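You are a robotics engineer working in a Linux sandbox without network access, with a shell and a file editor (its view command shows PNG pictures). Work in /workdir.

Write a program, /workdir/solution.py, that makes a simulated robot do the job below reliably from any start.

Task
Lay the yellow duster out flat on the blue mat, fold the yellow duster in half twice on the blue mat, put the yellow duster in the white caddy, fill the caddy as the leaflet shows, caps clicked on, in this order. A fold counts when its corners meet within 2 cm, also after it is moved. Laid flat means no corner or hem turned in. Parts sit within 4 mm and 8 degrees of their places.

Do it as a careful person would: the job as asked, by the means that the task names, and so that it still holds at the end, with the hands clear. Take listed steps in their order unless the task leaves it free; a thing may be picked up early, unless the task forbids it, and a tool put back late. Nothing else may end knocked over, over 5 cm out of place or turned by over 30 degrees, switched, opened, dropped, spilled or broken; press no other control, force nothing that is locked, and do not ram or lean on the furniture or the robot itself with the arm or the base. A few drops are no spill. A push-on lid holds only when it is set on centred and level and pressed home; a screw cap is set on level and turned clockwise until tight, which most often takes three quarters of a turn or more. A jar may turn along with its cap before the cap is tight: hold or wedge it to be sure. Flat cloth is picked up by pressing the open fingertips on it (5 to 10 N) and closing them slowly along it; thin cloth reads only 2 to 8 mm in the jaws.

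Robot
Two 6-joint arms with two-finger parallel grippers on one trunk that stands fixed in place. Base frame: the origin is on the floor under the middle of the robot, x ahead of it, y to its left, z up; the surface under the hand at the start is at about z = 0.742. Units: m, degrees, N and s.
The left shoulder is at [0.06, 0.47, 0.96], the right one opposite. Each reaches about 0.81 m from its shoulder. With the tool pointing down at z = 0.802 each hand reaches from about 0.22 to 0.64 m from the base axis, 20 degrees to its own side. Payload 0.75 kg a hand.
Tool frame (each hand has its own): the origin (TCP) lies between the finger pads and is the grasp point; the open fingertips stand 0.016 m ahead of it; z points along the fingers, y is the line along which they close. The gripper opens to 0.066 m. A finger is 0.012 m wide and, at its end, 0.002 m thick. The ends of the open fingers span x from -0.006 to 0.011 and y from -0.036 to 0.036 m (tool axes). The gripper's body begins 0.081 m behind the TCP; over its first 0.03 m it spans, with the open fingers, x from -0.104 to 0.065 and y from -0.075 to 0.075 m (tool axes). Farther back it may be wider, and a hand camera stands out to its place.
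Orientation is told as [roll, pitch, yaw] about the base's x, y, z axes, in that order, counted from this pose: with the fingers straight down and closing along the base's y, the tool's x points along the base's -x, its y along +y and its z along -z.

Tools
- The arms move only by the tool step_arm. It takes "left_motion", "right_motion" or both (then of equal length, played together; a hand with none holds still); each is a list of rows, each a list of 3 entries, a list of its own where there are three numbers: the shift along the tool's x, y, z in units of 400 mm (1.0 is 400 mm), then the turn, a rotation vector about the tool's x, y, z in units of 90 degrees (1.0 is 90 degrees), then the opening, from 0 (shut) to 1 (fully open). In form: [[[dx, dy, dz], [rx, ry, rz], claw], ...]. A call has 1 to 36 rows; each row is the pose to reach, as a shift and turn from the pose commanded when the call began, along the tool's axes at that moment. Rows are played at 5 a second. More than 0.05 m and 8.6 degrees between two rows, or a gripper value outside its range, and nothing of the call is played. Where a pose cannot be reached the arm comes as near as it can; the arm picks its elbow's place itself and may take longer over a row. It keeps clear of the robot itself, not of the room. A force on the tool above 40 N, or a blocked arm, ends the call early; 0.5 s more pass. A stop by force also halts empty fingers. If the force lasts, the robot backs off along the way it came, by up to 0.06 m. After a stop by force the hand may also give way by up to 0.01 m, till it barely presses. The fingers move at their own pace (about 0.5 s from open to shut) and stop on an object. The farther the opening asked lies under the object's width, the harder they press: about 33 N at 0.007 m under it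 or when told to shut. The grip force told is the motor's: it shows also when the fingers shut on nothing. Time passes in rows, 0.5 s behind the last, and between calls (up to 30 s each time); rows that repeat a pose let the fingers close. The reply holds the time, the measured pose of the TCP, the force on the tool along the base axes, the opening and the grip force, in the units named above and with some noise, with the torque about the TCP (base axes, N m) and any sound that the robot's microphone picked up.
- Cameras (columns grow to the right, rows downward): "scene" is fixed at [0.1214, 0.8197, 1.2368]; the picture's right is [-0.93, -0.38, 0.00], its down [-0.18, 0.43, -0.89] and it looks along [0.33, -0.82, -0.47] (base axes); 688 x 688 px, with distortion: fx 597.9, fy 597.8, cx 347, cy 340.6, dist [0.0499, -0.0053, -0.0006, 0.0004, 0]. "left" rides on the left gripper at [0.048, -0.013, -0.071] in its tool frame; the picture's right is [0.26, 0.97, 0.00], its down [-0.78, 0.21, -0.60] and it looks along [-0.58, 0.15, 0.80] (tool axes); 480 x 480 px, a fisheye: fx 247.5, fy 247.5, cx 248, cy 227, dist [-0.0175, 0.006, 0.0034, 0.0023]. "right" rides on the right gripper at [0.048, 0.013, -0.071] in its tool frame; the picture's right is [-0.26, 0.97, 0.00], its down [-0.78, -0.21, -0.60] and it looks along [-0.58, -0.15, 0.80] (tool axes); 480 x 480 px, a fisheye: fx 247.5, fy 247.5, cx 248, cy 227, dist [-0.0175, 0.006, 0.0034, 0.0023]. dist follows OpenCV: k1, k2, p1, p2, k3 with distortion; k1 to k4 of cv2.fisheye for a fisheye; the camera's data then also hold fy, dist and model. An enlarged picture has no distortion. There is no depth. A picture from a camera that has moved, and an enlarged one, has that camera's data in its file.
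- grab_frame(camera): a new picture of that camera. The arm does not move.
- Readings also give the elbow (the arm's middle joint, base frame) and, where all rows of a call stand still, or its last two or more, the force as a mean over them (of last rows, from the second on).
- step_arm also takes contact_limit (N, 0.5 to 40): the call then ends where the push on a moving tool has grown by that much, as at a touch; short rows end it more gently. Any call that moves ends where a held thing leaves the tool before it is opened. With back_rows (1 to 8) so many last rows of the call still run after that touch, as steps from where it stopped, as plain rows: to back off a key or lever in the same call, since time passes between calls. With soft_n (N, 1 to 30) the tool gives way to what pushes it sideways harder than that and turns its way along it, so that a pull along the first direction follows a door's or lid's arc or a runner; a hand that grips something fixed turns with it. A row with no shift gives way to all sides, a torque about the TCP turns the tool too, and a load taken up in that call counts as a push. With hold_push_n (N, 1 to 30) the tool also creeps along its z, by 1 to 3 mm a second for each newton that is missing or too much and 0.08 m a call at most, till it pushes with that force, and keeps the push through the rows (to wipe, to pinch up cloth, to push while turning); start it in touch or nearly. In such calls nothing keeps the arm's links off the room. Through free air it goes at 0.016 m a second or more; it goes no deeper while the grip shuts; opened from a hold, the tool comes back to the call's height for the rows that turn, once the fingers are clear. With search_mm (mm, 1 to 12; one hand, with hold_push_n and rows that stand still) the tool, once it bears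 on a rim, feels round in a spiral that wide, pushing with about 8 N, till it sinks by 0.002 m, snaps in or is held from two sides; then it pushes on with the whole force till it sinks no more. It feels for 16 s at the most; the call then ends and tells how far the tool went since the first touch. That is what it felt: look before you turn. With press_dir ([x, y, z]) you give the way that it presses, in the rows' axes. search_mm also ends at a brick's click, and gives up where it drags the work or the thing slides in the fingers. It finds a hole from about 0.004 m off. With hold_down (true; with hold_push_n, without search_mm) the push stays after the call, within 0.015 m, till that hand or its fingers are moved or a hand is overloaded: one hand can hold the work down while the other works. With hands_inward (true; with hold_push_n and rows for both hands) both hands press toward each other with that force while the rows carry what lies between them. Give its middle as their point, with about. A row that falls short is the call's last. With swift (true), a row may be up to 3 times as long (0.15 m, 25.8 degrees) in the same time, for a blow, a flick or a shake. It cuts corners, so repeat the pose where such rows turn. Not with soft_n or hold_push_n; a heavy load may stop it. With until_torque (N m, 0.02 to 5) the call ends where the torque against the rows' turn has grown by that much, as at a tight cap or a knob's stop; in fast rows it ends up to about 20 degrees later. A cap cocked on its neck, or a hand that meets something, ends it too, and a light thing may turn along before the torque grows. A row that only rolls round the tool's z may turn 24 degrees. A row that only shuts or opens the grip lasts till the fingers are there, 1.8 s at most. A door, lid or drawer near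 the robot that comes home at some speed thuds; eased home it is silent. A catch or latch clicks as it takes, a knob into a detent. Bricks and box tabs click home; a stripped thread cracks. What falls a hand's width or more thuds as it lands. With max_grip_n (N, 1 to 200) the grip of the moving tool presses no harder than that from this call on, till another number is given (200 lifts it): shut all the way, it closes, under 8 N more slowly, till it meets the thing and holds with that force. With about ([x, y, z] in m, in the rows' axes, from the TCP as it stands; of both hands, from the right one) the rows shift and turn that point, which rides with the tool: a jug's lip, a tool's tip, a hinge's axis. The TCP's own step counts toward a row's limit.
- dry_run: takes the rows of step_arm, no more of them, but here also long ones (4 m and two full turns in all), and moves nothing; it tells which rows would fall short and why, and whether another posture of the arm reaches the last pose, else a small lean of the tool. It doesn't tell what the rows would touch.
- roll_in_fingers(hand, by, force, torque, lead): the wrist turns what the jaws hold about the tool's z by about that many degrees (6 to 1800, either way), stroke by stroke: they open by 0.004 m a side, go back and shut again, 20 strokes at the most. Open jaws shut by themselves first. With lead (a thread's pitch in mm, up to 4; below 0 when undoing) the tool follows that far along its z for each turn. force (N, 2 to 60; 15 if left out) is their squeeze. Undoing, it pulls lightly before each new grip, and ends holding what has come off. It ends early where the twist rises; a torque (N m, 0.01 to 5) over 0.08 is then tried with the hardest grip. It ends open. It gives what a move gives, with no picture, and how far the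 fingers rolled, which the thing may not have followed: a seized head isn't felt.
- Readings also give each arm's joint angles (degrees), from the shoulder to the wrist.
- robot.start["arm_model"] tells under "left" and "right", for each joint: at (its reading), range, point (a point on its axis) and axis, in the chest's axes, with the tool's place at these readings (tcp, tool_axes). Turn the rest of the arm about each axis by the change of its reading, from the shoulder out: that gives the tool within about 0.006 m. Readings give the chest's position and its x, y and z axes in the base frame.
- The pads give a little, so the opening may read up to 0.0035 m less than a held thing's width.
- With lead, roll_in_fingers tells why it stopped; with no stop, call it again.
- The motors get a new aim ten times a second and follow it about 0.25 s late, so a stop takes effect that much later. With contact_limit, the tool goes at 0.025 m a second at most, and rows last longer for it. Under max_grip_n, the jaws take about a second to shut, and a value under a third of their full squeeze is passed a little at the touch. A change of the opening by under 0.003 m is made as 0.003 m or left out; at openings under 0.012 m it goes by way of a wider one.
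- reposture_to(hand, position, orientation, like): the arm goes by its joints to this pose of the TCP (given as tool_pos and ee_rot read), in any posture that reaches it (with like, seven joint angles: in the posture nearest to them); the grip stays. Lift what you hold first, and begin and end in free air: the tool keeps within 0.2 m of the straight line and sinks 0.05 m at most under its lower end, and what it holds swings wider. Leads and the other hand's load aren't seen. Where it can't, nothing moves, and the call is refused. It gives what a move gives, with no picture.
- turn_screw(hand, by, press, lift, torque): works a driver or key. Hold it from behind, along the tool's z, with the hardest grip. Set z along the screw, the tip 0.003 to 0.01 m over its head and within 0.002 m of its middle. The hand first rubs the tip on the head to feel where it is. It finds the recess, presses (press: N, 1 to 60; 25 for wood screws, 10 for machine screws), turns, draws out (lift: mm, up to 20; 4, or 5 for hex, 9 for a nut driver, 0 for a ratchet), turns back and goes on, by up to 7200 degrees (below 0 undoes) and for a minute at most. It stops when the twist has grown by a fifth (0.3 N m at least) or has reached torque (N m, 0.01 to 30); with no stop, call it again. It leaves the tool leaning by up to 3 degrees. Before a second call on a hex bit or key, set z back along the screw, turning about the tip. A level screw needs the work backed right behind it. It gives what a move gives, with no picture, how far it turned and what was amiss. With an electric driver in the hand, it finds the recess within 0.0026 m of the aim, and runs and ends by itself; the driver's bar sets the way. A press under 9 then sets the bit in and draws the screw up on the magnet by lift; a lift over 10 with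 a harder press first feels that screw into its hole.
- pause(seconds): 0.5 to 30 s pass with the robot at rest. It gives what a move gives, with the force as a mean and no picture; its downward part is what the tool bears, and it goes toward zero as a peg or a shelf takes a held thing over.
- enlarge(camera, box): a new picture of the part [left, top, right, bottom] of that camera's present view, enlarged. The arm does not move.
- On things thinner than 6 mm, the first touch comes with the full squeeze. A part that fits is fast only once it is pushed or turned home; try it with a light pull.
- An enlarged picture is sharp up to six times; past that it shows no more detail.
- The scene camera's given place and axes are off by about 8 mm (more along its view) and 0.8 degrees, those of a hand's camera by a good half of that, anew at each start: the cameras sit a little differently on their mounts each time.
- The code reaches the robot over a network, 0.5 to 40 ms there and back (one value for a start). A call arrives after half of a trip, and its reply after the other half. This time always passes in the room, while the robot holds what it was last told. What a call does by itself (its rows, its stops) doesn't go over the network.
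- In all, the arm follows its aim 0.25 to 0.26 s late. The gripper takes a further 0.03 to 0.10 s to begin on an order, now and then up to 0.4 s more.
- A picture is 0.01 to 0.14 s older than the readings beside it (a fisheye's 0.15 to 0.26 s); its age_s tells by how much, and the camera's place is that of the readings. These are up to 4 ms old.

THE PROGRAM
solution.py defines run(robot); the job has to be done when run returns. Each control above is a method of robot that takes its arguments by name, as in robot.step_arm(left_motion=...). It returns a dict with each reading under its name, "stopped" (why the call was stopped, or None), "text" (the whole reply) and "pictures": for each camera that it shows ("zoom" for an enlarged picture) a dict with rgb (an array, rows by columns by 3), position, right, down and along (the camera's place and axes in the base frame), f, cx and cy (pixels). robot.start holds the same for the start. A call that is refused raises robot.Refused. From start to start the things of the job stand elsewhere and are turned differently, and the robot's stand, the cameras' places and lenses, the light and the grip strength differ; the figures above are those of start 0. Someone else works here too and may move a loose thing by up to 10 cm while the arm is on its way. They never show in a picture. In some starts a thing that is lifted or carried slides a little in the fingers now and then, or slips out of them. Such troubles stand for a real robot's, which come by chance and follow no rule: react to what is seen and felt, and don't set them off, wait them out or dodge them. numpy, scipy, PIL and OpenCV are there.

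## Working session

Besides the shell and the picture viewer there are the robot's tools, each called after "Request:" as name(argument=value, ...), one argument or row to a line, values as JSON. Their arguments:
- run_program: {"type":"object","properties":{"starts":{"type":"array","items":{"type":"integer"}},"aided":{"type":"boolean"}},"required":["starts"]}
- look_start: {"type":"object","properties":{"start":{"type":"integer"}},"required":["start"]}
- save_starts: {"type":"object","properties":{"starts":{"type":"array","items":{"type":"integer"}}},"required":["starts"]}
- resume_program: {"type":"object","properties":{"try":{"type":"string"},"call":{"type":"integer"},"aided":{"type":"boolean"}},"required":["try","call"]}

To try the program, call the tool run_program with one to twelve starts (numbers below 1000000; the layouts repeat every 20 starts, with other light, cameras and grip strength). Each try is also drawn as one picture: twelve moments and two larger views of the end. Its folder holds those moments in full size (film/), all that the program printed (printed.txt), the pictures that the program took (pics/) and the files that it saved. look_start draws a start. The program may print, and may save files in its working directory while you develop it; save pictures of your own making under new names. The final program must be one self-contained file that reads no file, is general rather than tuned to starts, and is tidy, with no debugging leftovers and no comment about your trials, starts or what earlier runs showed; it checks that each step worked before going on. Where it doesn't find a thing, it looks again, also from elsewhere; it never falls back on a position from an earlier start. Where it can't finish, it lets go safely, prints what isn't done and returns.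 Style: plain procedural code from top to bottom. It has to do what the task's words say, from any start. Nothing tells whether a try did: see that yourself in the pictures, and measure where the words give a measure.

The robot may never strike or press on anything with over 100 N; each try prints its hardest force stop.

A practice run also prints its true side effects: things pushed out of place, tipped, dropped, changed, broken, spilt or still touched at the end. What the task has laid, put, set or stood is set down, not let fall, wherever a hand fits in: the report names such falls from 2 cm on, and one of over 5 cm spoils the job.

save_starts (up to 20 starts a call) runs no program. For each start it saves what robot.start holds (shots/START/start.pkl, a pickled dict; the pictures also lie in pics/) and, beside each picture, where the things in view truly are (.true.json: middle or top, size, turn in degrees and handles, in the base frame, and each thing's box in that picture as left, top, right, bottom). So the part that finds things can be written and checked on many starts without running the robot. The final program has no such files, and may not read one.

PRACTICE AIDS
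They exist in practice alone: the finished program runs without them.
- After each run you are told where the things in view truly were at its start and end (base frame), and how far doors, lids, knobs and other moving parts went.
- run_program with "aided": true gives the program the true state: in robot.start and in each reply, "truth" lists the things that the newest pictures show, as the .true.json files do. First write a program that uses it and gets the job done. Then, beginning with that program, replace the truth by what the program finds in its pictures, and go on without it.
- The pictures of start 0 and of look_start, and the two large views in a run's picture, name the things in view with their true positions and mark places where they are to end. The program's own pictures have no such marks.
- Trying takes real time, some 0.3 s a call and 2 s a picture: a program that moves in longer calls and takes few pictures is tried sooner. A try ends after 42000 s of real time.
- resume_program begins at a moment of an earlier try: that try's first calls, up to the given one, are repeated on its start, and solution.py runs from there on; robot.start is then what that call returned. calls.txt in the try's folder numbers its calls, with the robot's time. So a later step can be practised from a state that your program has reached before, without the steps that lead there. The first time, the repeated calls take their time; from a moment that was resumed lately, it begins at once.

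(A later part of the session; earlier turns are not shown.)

View /workdir/v/cap68.png

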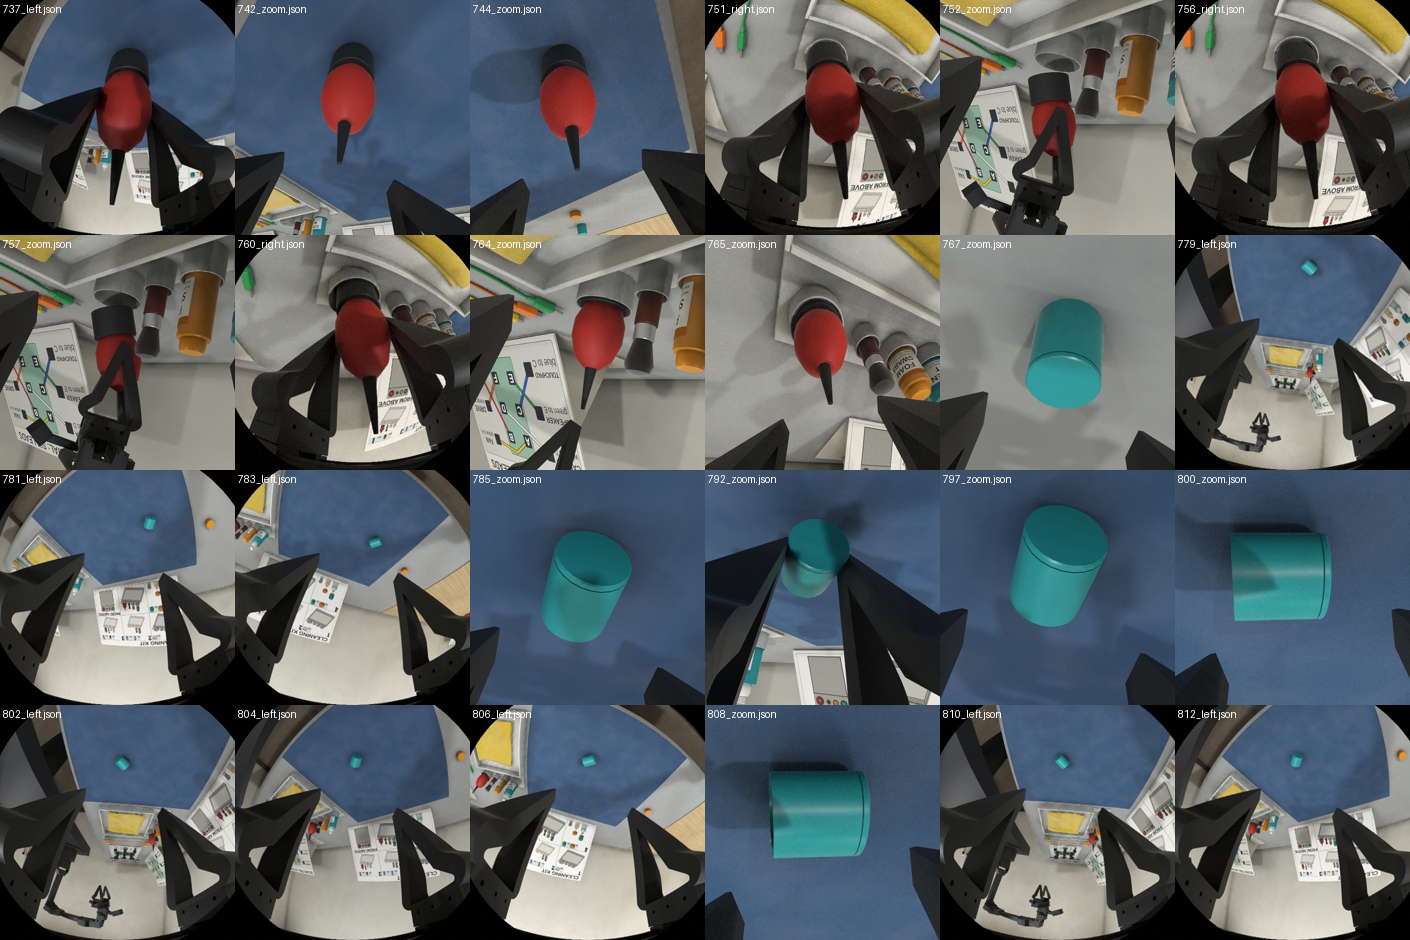

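```bash
cd /workdir; python3 - <<'E'
from PIL import Image, ImageDraw
import glob,json,os,numpy as np
rows=[]
for s in (5710,5713,5711,5718,5717,5709):
    d='runs/068_start%d/pics/'%s
    fs=sorted(glob.glob(d+'*_zoom.json'),key=lambda f:int(os.path.basename(f).split('_')[0]))
    info=[]
    for f in fs:
        j=json.load(open(f)); p=np.array(j['position']); a=np.array(j['along'])
        info.append((f,p,a,j))
    k=max(i for i,(f,p,a,j) in enumerate(info) if p[2]<0.95 and p[1]<0 and i>5 and 1.0<info[i-1][1][2]<1.12 and 1.0<info[i-2][1][2]<1.12)
    m=[i for i in range(k) if info[i][1][2]<0.93][-2:]
    rows.append([info[i][0].replace('json','png') for i in m+[k,k+1]])
W=Image.new('RGB',(6*250,4*250))
for c,row in enumerate(rows):
    for r,f in enumerate(row):
        im=Image.open(f).convert('RGB'); w=im.size[0]; im=im.crop((int(.22*w),int(.42*w),int(.76*w),int(.96*w))).resize((250,250),Image.LANCZOS); ImageDraw.Draw(im).text((3,3),f[14:18]+' '+os.path.basename(f)); W.paste(im,(250*c,250*r))
W.save('v/tray68.png')
E
cat dev/e22.py; cat src/b_kin.py | sed -n 1,162p; cat src/d_camera.py | sed -n 1,145p
```

```text
_fixed = fixed_balls
def fixed_balls():
    c = np.array(DEV['heap']); return np.vstack([_fixed(), [[c[0] + a, c[1] + b, 0.755, 0.045] for a in (-.04, .03) for b in (-.04, .04)]])
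_press = press_cap
def press_cap(name, clicks):
    ok = _press(name, clicks)
    if ok and name == 'tube cap' and start_no() in (5662, 5677):
        dbg('AGAIN'); _press(name, S['clicks'])
    return ok
def body(robot):
    DEV['heap'] = None
    begin(robot); views = calibrate(); DEV['heap'] = truth('yellow duster')['centre']
    find_caddy()
    search_parts(list(SHAPES)); checkpoint('found')
    fill_caddy()
    withdraw()
# ---------------------------------------------------------------- geometry and kinematics

DOWN = np.diag([-1.0, 1.0, -1.0])
FLANGE = np.array([[0.0, 0.0, 1.0], [0.0, 1.0, 0.0], [-1.0, 0.0, 0.0]])
SOFTNESS = np.radians([0, 0.15, 0.165, 0, 0.5, 0])      # how far the joints that bear weight give to a newton metre
ARM_SPAN = 0.592                         # farthest shoulder-to-wrist distance that is used


def rotvec(v):
    return cv2.Rodrigues(np.asarray(v, float))[0]


def rotlog(R):
    return Rotation.from_matrix(R).as_rotvec()


def turn_z(deg):
    return rotvec([0, 0, np.radians(deg)])


def unit(v):
    v = np.asarray(v, float)
    return v / (np.linalg.norm(v, axis=-1, keepdims=True) + 1e-12)


def norm(v):
    return np.linalg.norm(v, axis=-1)


def wrap(deg, period=360):
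    return (deg + period / 2) % period - period / 2


def angle_of(v):
    return np.degrees(np.arctan2(v[1], v[0]))


def direction(deg):
    return np.array([np.cos(np.radians(deg)), np.sin(np.radians(deg))])


def at_height(xy, z):
    return np.array([xy[0], xy[1], z])


def facing(heading, tilt=0.0, twist=0.0):
    """Tool axes with the fingers leaning by tilt toward heading; without twist they close level, across it."""
    return turn_z(heading) @ rotvec([0, -np.radians(tilt), 0]) @ turn_z(twist) @ DOWN


def bearing(hand, p):
    return angle_of(np.asarray(p)[:2] - S["shoulder"][hand][:2])


def forward(hand, q):
    """TCP, tool axes and the joints' axes and points for six joint angles (radians)."""
    s = -SIDE[hand]
    shoulder = S["shoulder"][hand]
    R1 = rotvec([0, 0, s * q[0]])
    R2 = R1 @ rotvec([0, q[1], 0])
    R3 = R2 @ rotvec([0, q[2] - np.pi / 2, 0])
    R5 = R3 @ rotvec([s * q[3], 0, 0]) @ rotvec([0, q[4], 0])
    elbow = shoulder + R2 @ [0.06, 0, 0.3]
    wrist = elbow + 0.3 * R3[:, 0]
    R = R5 @ rotvec([s * q[5], 0, 0]) @ FLANGE
    return wrist + 0.2 * R[:, 2], R, (R1[:, 1], R5[:, 1], elbow, wrist)


def inverse(hand, p, R, near=None):
    """Joint angles (radians) for a tool pose, in the wrist posture nearest to near."""
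    s = -SIDE[hand]
    w = p - 0.2 * R[:, 2] - S["shoulder"][hand]
    yaw, out, d = np.arctan2(w[1], w[0]), np.hypot(w[0], w[1]), norm(w)
    upper, lower, crank = np.hypot(0.06, 0.3), 0.3, np.arctan2(0.06, 0.3)
    at_shoulder = np.arccos(np.clip((upper ** 2 + d ** 2 - lower ** 2) / (2 * upper * d), -1, 1))
    at_elbow = np.arccos(np.clip((upper ** 2 + lower ** 2 - d ** 2) / (2 * upper * lower), -1, 1))
    q2, q3 = np.arctan2(out, w[2]) - at_shoulder - crank, np.pi - at_elbow + crank
    M = (rotvec([0, 0, yaw]) @ rotvec([0, q2 + q3 - np.pi / 2, 0])).T @ R @ FLANGE.T
    roll, pitch = np.arctan2(M[1, 0], -M[2, 0]), np.arccos(np.clip(M[0, 0], -1, 1))
    twist = np.arctan2(M[0, 1], M[0, 2])
    both = wrap(np.array([[s * yaw, q2, q3, s * roll, pitch, s * twist],
                          [s * yaw, q2, q3, s * roll + np.pi, -pitch, s * twist + np.pi]]), 2 * np.pi)
    return both[np.argmin(np.abs(both[:, 3] - (0 if near is None else near[3])))]


def reachable(hand, p, R, margin=0.0):
    d = norm(p - 0.2 * R[:, 2] - S["shoulder"][hand])
    q = np.degrees(inverse(hand, p, R))
    return (0.16 < d < ARM_SPAN - margin and q[1] - np.degrees(S["offset"][hand][1]) < 69 - 200 * margin
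            and 8 < q[4] < 120 and abs(q[5]) < 165 and abs(q[3]) < 80)


def least_tilt(hand, points, heading, most=45, margin=0.012, least=0):
    """The smallest lean toward heading with which the hand reaches all the points, or None."""
    for tilt in np.arange(least, most + 0.1, 2.5):
        if all(reachable(hand, p, facing(heading, tilt), margin) for p in points):
            return tilt
    return None


def pressed(hand, goal, force):
    """The pose to aim at so that the soft arm bears straight down on goal with a force."""
    q = inverse(hand, *goal[:2])
    p, _, (hinge, wrist_hinge, elbow, wrist) = forward(hand, q)
    for joint, axis, point in ((1, hinge, S["shoulder"][hand]), (2, hinge, elbow), (4, wrist_hinge, wrist)):
        q[joint] -= force * SOFTNESS[joint] * np.cross(axis, p - point)[2]
    return (*forward(hand, q)[:2], goal[2])


def sag(hand, q):
    """How far gravity pulls each joint off its command (radians)."""
    _, R, (hinge, wrist_hinge, elbow, wrist) = forward(hand, q)
    shoulder = S["shoulder"][hand]
    loads = [(7.8, (shoulder + elbow) / 2), (6.9, (elbow + wrist) / 2), (8.8, wrist + 0.07 * R[:, 2] - 0.01 * R[:, 0])]

    def torque(axis, point, first):
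        return sum(w * (axis[1] * (c - point)[0] - axis[0] * (c - point)[1]) for w, c in loads[first:])

    return SOFTNESS * [0, torque(hinge, shoulder, 0), torque(hinge, elbow, 1), 0, torque(wrist_hinge, wrist, 2), 0]


def hand_balls(p, R, opening):
    """Balls (x, y, z, radius) that fill out a hand."""
    half = opening / 2
    local = np.array([[0.002, half + 0.003, 0.008, 0.009], [0.002, half + 0.009, -0.012, 0.014], [0.0, half + 0.016, -0.036, 0.021],
                      [0.0, half + 0.018, -0.064, 0.024], [0.0, 0.05, -0.10, 0.032]])
    local = np.vstack([local, local * [1, -1, 1, 1],
                       [[0.05, 0, -0.082, 0.026], [0, 0, -0.105, 0.04], [0, 0, -0.15, 0.04], [0, 0, -0.2, 0.04],
                        [-0.05, 0, -0.135, 0.025], [-0.088, 0, -0.122, 0.036]]])
    return np.c_[p + local[:, :3] @ R.T, local[:, 3]]


def finger_points(p, R, opening):
    """Points along the edges of the slim ends of the two fingers."""
    tip = np.array([[0.008, 0, 0.016], [0.008, 0.003, 0.016], [-0.004, 0, 0.016], [-0.004, 0.003, 0.016]])
    knee = np.array([[0.012, 0, -0.014], [0.012, 0.023, -0.014], [-0.015, 0, -0.014], [-0.015, 0.012, -0.014]])
    finger = np.linspace(tip, knee, 6).reshape(-1, 3) + [0, opening / 2, 0]
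    return p + np.vstack([finger, finger * [1, -1, 1]]) @ R.T


def fine_balls(p, R, opening):
    """Like hand_balls, with the ends of the fingers traced closely."""
    points, balls = finger_points(p, R, opening), hand_balls(p, R, opening)
    return np.vstack([np.c_[points, np.zeros(len(points))], balls[balls[:, 3] > 0.02]])


def arm_balls(hand, p, R, opening):
    elbow, wrist = forward(hand, inverse(hand, p, R))[2][2:]
    return np.vstack([hand_balls(p, R, opening), np.c_[np.linspace(elbow, wrist, 7), np.full(7, 0.04)]])


def gap(balls, others):
    """The least distance between two sets of balls."""
    if not len(others):
        return 1.0
    return (norm(balls[:, None, :3] - others[None, :, :3]) - balls[:, None, 3] - others[None, :, 3]).min()


def arms_gap(left, right):
    return gap(arm_balls("left", *left), arm_balls("right", *right))




# ---------------------------------------------------------------- cameras


def camera_axes(picture):
    u, _, v = np.linalg.svd(np.array([picture["right"], picture["down"], picture["along"]]).T)
    return u @ v


def place_view(view):
    """Give a view the true place and axes of its camera."""
    name = view["camera"]
    if name == "scene":
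        view["p"] = view["position"] + S["scene_fix"][:3]
        view["R"] = rotvec(S["scene_fix"][3:]) @ camera_axes(view)
    else:
        view["tool"] = forward(name, view["q"] + S["offset"][name])[:2]
        p, R = mount_pose(name, S["mount"][name])
        view["p"], view["R"] = view["tool"][0] + view["tool"][1] @ p, view["tool"][1] @ R
    return view


def mount_pose(hand, fix):
    p, R = S["mount_read"][hand]
    return p + fix[:3], rotvec(fix[3:]) @ R


def look(camera, around=None):
    """A new picture with its camera's true pose; with points given, the part that shows them, enlarged."""
    side = size = S["lens"][camera]["rgb"].shape[0]
    if around is not None:
        pixels = np.clip(project(place_view(dict(S["lens"][camera], camera=camera, q=S["joints"].get(camera))), around), 0, size)
        side = np.clip(np.ptp(pixels, axis=0).max(), size / 6, size)
    if side < 0.75 * size:
        corner = np.clip((pixels.min(0) + pixels.max(0) - side) / 2, 0, size - side)
        picture = S["robot"].enlarge(camera=camera, box=[int(b) for b in np.r_[corner, corner + side]])["pictures"]["zoom"]
    else:
        picture = S["robot"].grab_frame(camera=camera)["pictures"][camera]
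    view = dict(picture, camera=camera, hands=[(*pose(hand), width(hand)) for hand in HANDS])
    if camera != "scene":
        p, R = S["mount_read"][camera]
        tool_axes = camera_axes(view) @ R.T
        view["q"] = inverse(camera, view["position"] - tool_axes @ p, tool_axes, S["joints"][camera])
    return place_view(view)


def camera_rays(view, pixels):
    """Unit rays in the camera's own axes."""
    d = (np.asarray(pixels, float).reshape(-1, 2) - [view["cx"], view["cy"]]) / [view["f"], view.get("fy", view["f"])]
    if view.get("model") == "fisheye":
        k, r = view["dist"], np.maximum(norm(d), 1e-9)
        t = r
        for _ in range(8):
            t = r / (1 + t ** 2 * (k[0] + t ** 2 * (k[1] + t ** 2 * (k[2] + t ** 2 * k[3]))))
        return np.c_[d * (np.sin(t) / r)[:, None], np.cos(t)]
    if "dist" in view and len(d):
        d = cv2.undistortPoints(d[:, None], np.eye(3), np.asarray(view["dist"], float))[:, 0]
    return unit(np.c_[d, np.ones(len(d))])


def camera_pixels(view, X):
    """Pixels of points given in the camera's own axes."""
    if view.get("model") == "fisheye":
        k, r = view["dist"], np.maximum(np.hypot(X[..., 0], X[..., 1]), 1e-9)
        t = np.minimum(np.arctan2(r, X[..., 2]), 1.5)
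        s = t * (1 + t ** 2 * (k[0] + t ** 2 * (k[1] + t ** 2 * (k[2] + t ** 2 * k[3])))) / r
        x, y = X[..., 0] * s, X[..., 1] * s
    else:
        depth = np.maximum(X[..., 2], 1e-3)
        x, y = np.clip(X[..., 0] / depth, -2, 2), np.clip(X[..., 1] / depth, -2, 2)
        if "dist" in view:
            k, r2 = view["dist"], x * x + y * y
            s = 1 + r2 * (k[0] + r2 * (k[1] + r2 * k[4]))
            x, y = x * s + 2 * k[2] * x * y + k[3] * (r2 + 2 * x * x), y * s + k[2] * (r2 + 2 * y * y) + 2 * k[3] * x * y
    return np.stack([x * view["f"] + view["cx"], y * view.get("fy", view["f"]) + view["cy"]], -1)


def project(view, points):
    return camera_pixels(view, (np.asarray(points, float) - view["p"]) @ view["R"])


def rays(view, pixels):
    return camera_rays(view, pixels) @ view["R"].T


def on_plane(view, pixels, z):
    d = rays(view, pixels)
    return view["p"] + d * ((z - view["p"][2]) / np.minimum(d[:, 2], -1e-3))[:, None]


def sample(image, pixels, outside=0):
    """Values of an image at an (n, m, 2) array of pixels."""
    pixels = pixels.astype(np.float32)
    return cv2.remap(image, pixels[..., 0], pixels[..., 1], cv2.INTER_LINEAR, borderValue=(outside,) * 3)


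def hsv(view):
    """Hue in degrees, saturation from 0 to 1 and value, with the table white-balanced to grey 160."""
    if "hsv" not in view:
        rgb = cv2.GaussianBlur(view["rgb"].astype(np.float32), (0, 0), 0.8) * np.float32(S["gain"].get(view["camera"], 1))
        view["hsv"] = cv2.split(cv2.cvtColor(rgb, cv2.COLOR_RGB2HSV))
    return view["hsv"]


def finger_mask(view):
    """Where a picture shows fingers."""
    mask = np.zeros(view["rgb"].shape[:2], np.uint8)
    for tool in view["hands"]:
        for finger in np.split(finger_points(*tool), 2):
            if (((finger - view["p"]) @ view["R"])[:, 2] > 0.01).all():
                cv2.fillConvexPoly(mask, cv2.convexHull(np.clip(project(view, finger), -2000, 2000).astype(np.int32)), 1)
    return mask > 0


def disc(radius):
    return cv2.getStructuringElement(cv2.MORPH_ELLIPSE, (2 * radius + 1, 2 * radius + 1))


def tidy(mask, radius=1):
    return cv2.morphologyEx(mask.astype(np.uint8), cv2.MORPH_OPEN, disc(radius)) > 0


def grow(mask, radius):
    return cv2.dilate(mask.astype(np.uint8), disc(radius)) > 0


def mat_mask(view):
    h, s, v = hsv(view)
    return tidy((h > 196) & (h < 244) & (s > 0.27) & (v > 45))


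def balance_white(views):
    """Take each camera's colour cast from the grey table round the mat."""
    greys = {}
    for view in views:
        mat, (_, s, v) = mat_mask(view), hsv(view)
        if mat.sum() > 1000:
            ring = grow(mat, 8) & ~grow(mat, 3) & (s < 0.25) & (v > np.median(v[mat]))
            greys.setdefault(view["camera"], []).append(view["rgb"][ring])
    for camera, pixels in greys.items():
        if len(np.vstack(pixels)) > 200:
            S["gain"][camera] = 160 / np.median(np.vstack(pixels), axis=0)
    for view in views:
        del view["hsv"]
```

View /workdir/v/tray68.png

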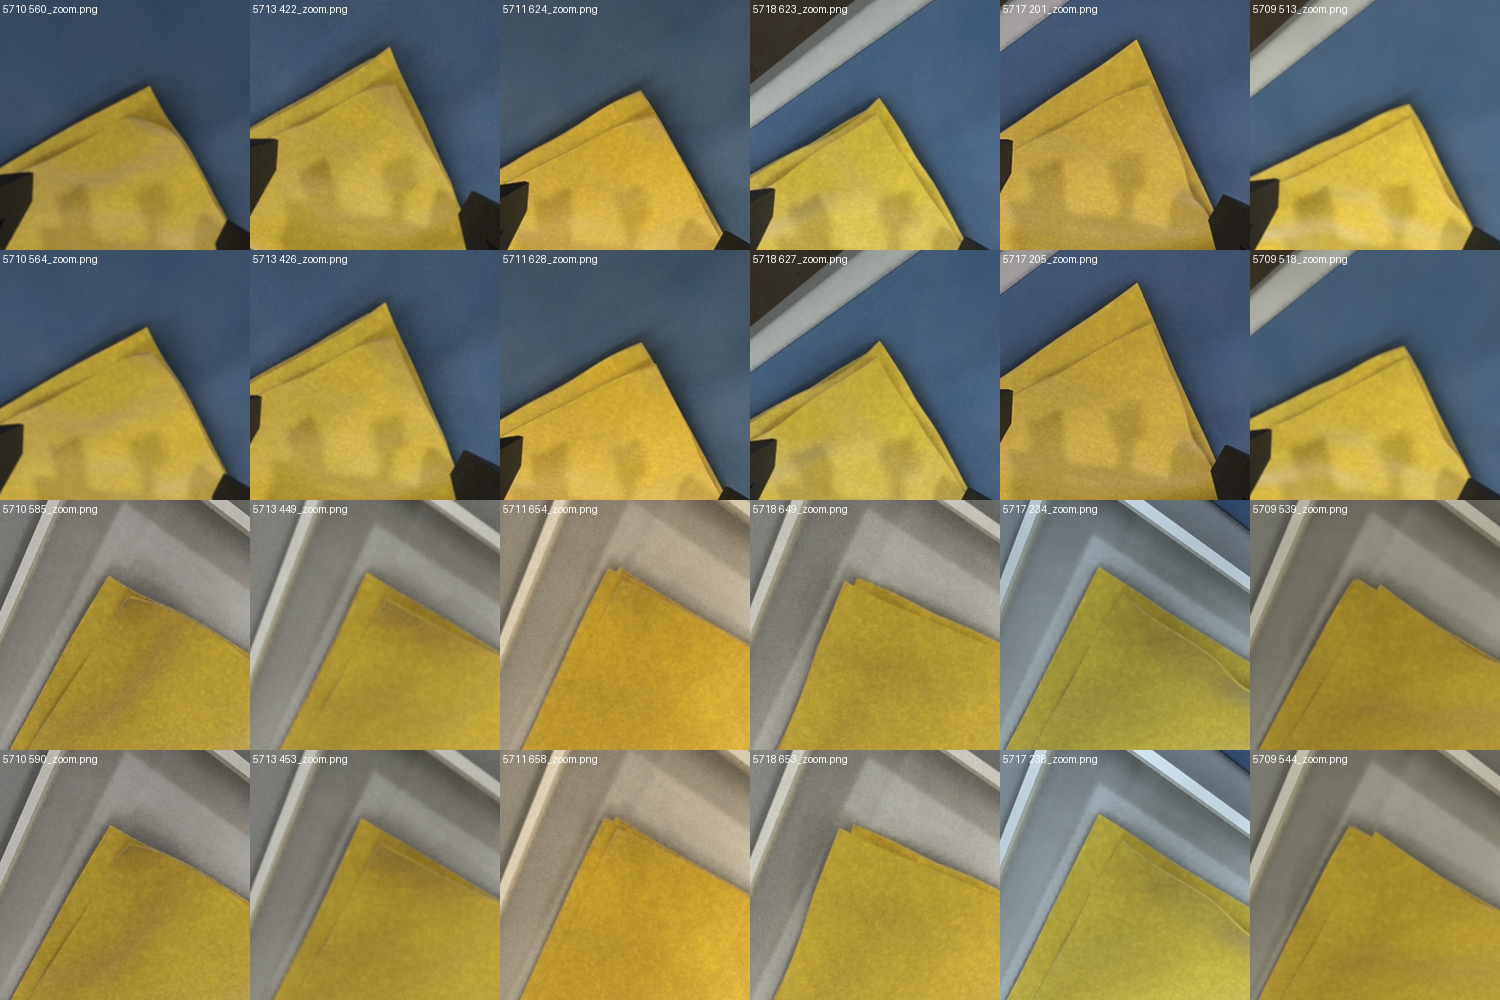

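```bash
cd /workdir && cmp solution.py dev/final_068.py && echo same && wc -l solution.py && ls src && ls tries 2>/dev/null | tail -15; nproc
```

```text
same
2703 solution.py
a_head.py
b_kin.py
c_motion.py
d_camera.py
e_calib.py
f_clear.py
g_clothsee.py
h_clothdo.py
i_unfold.py
j_fold.py
k_partsee.py
l_partdo.py
m_main.py
2
```

```bash
cd /workdir && grep -n "^def \|^[A-Z_]* = " solution.py | head -250
```

```text
12:HANDS = ("left", "right")
13:SIDE = {"left": 1, "right": -1}
14:OTHER = {"left": "right", "right": "left"}
15:UP = np.array([0.0, 0.0, 1.0])
17:MAT_Z = 0.742
18:TABLE_Z = 0.740
19:MAT_HALF = np.array([0.2193, 0.2143])
21:JAW = 0.066
22:TIP = np.array([0.0025, 0.0, 0.016])     # middle of the fingertips, tool frame
23:HEEL = 0.008                             # how far their edge runs toward the hand's camera
25:S = {}                                   # everything that is learnt while the program runs
34:DOWN = np.diag([-1.0, 1.0, -1.0])
35:FLANGE = np.array([[0.0, 0.0, 1.0], [0.0, 1.0, 0.0], [-1.0, 0.0, 0.0]])
36:SOFTNESS = np.radians([0, 0.15, 0.165, 0, 0.5, 0])      # how far the joints that bear weight give to a newton metre
37:ARM_SPAN = 0.592                         # farthest shoulder-to-wrist distance that is used
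40:def rotvec(v):
44:def rotlog(R):
48:def turn_z(deg):
52:def unit(v):
57:def norm(v):
61:def wrap(deg, period=360):
65:def angle_of(v):
69:def direction(deg):
73:def at_height(xy, z):
77:def facing(heading, tilt=0.0, twist=0.0):
82:def bearing(hand, p):
86:def forward(hand, q):
100:def inverse(hand, p, R, near=None):
117:def reachable(hand, p, R, margin=0.0):
124:def least_tilt(hand, points, heading, most=45, margin=0.012, least=0):
132:def pressed(hand, goal, force):
141:def sag(hand, q):
153:def hand_balls(p, R, opening):
164:def finger_points(p, R, opening):
172:def fine_balls(p, R, opening):
178:def arm_balls(hand, p, R, opening):
183:def gap(balls, others):
190:def arms_gap(left, right):
196:FRICTION = np.radians([0.28, 0.27, 0.48, 0.14, 0.14, 0.34])     # how far a moving joint trails its command, without load
199:def begin(robot):
220:def read_pose(hand):
226:def take_readings(reply):
234:def pose(hand):
239:def width(hand):
243:def tcp_for(tips, R):
248:def friction(hand, q):
252:def command_for(hand, q):
257:def lose_track(hand, opening=None):
265:def find_track(hand):
279:def send(rows, **options):
304:def follow(paths, hold=0, **options):
322:def blend(a, b, t):
326:def stride(a, b, step, turn):
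330:def split_long_rows(rows):
341:def move(goals, step=0.042, turn=7.2, hold=0, **options):
363:def set_jaws(openings, rows=1, hold=0, **options):
373:def miss(hand):
378:def settle(hands, tolerance=0.001, tries=3, slack=0.0):
401:def camera_axes(picture):
406:def place_view(view):
419:def mount_pose(hand, fix):
424:def look(camera, around=None):
443:def camera_rays(view, pixels):
457:def camera_pixels(view, X):
474:def project(view, points):
478:def rays(view, pixels):
482:def on_plane(view, pixels, z):
487:def sample(image, pixels, outside=0):
493:def hsv(view):
501:def finger_mask(view):
511:def disc(radius):
515:def tidy(mask, radius=1):
519:def grow(mask, radius):
523:def mat_mask(view):
528:def balance_white(views):
545:FINGER_EDGES = np.array([[[7.53, 2.14, 16.08], [11.29, 23.25, -14.0]],      # outline of a finger, from its pad (mm)
550:CALIBRATION_POSES = [(-0.13, 0.14, 1.05, 0, 5, 0), (-0.05, 0.16, 0.98, -15, 15, -50), (-0.06, 0.13, 0.91, 15, 25, -10),
555:def mat_border(view):
575:def mat_corners(mat):
580:def off_segments(directions, starts, ends):
591:def off_mat(view, mat):
596:def finger_edges(opening):
601:def off_fingers(hand, directions):
607:def thin_out(points, most):
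611:def find_mat(views):
620:def fit_calibration(views):
653:def rest_pose(hand):
658:def calibrate():
693:SHAPES = {"bottle": [(0, 15.7), (20, 15.7), (60, 15.7), (74, 15.7), (75, 15), (75, 10), (88, 10), (92, 7), (92, 6), (101, 6)],
699:COLOURS = {"bottle": ("teal", (0, 20), (60, 75)), "tube": ("orange", (0, 22), (58, 82)), "brush": ("red", (0, 45)),
701:PARTS = {name: (max(r for _, r in shape) / 1000, shape[-1][0] / 1000) for name, shape in SHAPES.items()}      # radius and height
702:CAP_ON = {"bottle cap": ("bottle", 0.075), "tube cap": ("tube", 0.072)}      # what a cap goes on, and how high its rim then sits
705:def part_balls(name, place):
710:def fixed_balls():
717:def obstacles():
726:def caddy_point(local):
731:def room_gap(goal):
735:def way_gap(ways):
744:def raised(goal, by):
748:def pulled_in(hand, p, R, margin=0.01):
757:def glide(hand, start, end):
768:def travel(goals, hold=0):
794:SIDE_LENGTH = 0.313
795:CELL = 0.0015
796:PLAN = np.stack([*np.meshgrid(np.arange(0.15, 0.87, CELL), np.arange(-0.6, 0.68, CELL), indexing="ij")], -1)
799:def cloth_mask(view):
805:def bare_mask(view):
811:def footprint(views, heights):
828:def outline_of(cells):
840:def cross(a, b):
844:def inner_angles(outline, span):
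849:def outline_tips(outline):
862:def bulge(outline, a, b):
869:def edge_at(cloth, near, inward):
875:def survey_pose(hand, centre):
881:def box_round(centre, half, top=MAT_Z):
885:def quad_of(outline):
893:def sharpened(outline, index):
902:def describe_cloth(views):
912:def survey(centre, half=0.25):
926:def find_cloth(near, half=0.25):
938:def cloth_light(view):
946:def edges_at(view, at, outward):
968:def top_corner(view, near, sides):
982:def outer_corners(view, near, sides):
999:def on_mat(points, margin=0.0):
1003:def ground_at(xy):
1012:CLOTH_GRIP = 18
1013:LAYER = 0.0013
1014:STROKING = 0.01                          # how far the fingers are open for a stroke
1017:def tips_at(xy, z, R, opening):
1021:def yaw_of(R):
1028:def pinch_options(hand, xy, ridge, opening, strict=1.0, wish=None, slides=(), tilts=(0, 12, 18, 24, 30, 36, 42)):
1047:def corner_options(hand, at, inward, inset, opening, strict=1.0, wish=None, slides=()):
1052:def pair_poses(options, apart=0.016):
1065:def slid(goal, by):
1069:def shifted(hands, shifts):
1073:def press_down(goals, force):
1079:def nip(goals):
1087:def approach(goals):
1096:def take_up(goals):
1114:def pinch(goals, gives=None):
1122:def unpinch(goals, slides=None):
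1133:def at_most(vector, length):
1137:def stroke(goals, slides):
1151:def lifted_off(goals, height):
1156:def has_cloth(hand):
1160:def let_go(hands, opening=0.045):
1166:def holding(hand, xy, height, yaw, lean=10, swing=0.0):
1187:def carry(ways, step=0.04, **options):
1196:def grip_of(hand):
1202:def line_ways(marks):
1212:def hang_up(middle, height, heading, slack=0.0, **options):
1220:def held_span():
1224:def work_centre():
1230:def roomy(xy):
1238:def drag_out(hand):
1259:def stretch(most):
1272:def lay_down(start, end, height, heading, span):
1283:def still_held():
1295:PATIENCE = 3600                          # after so many seconds the duster is not opened out any more
1298:def by_nearness(corners):
1305:def is_corner(cloth, point):
1309:def is_hem(cloth, a, b, shortest, straight=0.022):
1313:def is_flat(cloth):
1320:def is_nearly_flat(cloth):
1325:def fetch(cloth, toward, attempt):
1337:def promise(cloth, a, b, kite):
1348:def best_pair(cloth, kite, attempt):
1370:def spread_away(goals):
1389:def near_corner_poses(corners, inset, opening, gives=None):
1396:def square_at(centre, turn=0.0):
1400:def spread_toward(cloth, attempt):
1418:def iron(points, inward, pulls):
1436:def smooth(cloth):
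1451:def lay_flat(cloth, toward):
1481:MARGIN = 0.008                           # how far the lower hem is laid bare for the second fold
1482:SWEEP = 0.02                             # how far from its edge the folded duster is pinned to be taken up
1483:LAYING = ((0.06, 1.04), (0.36, 0.82), (0.6, 0.5), (0.82, 0.24), (1, 0))      # share of the way, and of the hanging length that is still aloft
1486:def tipped(R, toward, by):
1491:def pointing(hand, xy, height, R, toward, wish):
1504:def far_hand():
1509:def fold_over(start, end, heading, slack, length):
1530:def first_fold(cloth):
1543:def loose_corner(cloth, side):
1549:def extent(cloth, within=1.0):
1556:def read_corner(hand, corner, sides, layers):
1571:def go_over_corners(corners):
1581:def stroke_from(hovers, spots, slides, layers):
1592:def even_out(cloth):
1619:def hem_at(view, near, inward, z):
1626:def margin_at(hand, near, inward):
1634:def press_on_margin(hand, goal, inward):
1650:def press_anew(hand, goal, force):
1656:def nip_hems(hand, goal, inward):
1672:def nip_crease(hand, goal, inward):
1683:def second_fold(cloth, hem):
1727:def learn_skew(cloth):
1739:def pat_down(hand, hover, tip, outward):
1748:def square_up(cloth):
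1760:def sweep_axes(hand, points, inward):
1771:def sweep_up(hand, edge, inward, R, thick):
1792:def put_away(cloth, aside, thick):
1812:def packet_meets(cloth):
1829:def measures(cloth, least, most, within=1.0):
1834:def is_packet(cloth, deepest=0.175):
1838:def fold_twice(cloth):
1858:def into_tray(cloth):
1874:def stow_duster(cloth):
1889:GRAIN = 0.00025
1892:def part_table(name):
1902:def off_part(name, place, points):
1910:def middle_of(name, place):
1914:def off_outline(name, place, eye, directions):
1924:def on_label(name, place, eye, directions):
1931:def colour_mask(view, colour):
1943:def outline_rays(view, mask):
1960:def rings_of(name, place, count=24):
1967:def in_well(name, place):
1972:def drawn(view, name, place):
1984:def fit_part(name, views, place, spread, gate=0.008, axes=np.eye(3)):
2019:def skin_share(name, views, place):
2032:def likeness(name, views, place):
2050:def likely_spots(name, views):
2063:def locate_parts(views, names):
2072:def viewpoint(hand, target, distance, swing=0.0):
2084:def search_parts(names):
2101:WELLS = {"bottle": (0.0785, 0.0191), "tube": (0.030, 0.0163), "brush": (-0.015, 0.0123), "blower": (-0.071, 0.0243)}      # across, radius
2102:WELL_ROW = 0.147                         # from the middle of the tray
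2103:TRAY_HALF = 0.102
2107:def well_floor(name):
2111:def rim_points(wells):
2117:def brightness(view):
2123:def fit_caddy(views, caddy, wells, steps):
2145:def locate_caddy(views):
2162:def shift_caddy(caddy):
2170:def find_caddy():
2187:HOLD = {"bottle": (0.056, 0.066, 24), "tube": (0.054, 0.066, 24), "brush": (0.042, 0.048, 24), "blower": (0.050, 0.056, 15),
2189:WELL_DEPTH = RIM_Z - FLOOR_Z
2192:def clearance(balls, without=()):
2201:def above_table(goal):
2206:def loose_opening(name, play=0.018):
2210:def grip_pose(name, place, grip):
2217:def backed(goal, by, up=0.0):
2221:def hover_over(name, goal):
2226:def grip_cost(hand, name, place, grip, play=0.018):
2239:def best_heading(hand, name, place, tilt, ahead, play=0.018, swings=(0, -15, 15, -30, 30, -45, 45, -60, 60, -80, 80)):
2252:def plan_move(hand, name, targets, play=0.018):
2268:def part_box(name, place, margin=0.012):
2274:def refit(name, views, place, spread, axes=np.eye(3), least=0.75):
```

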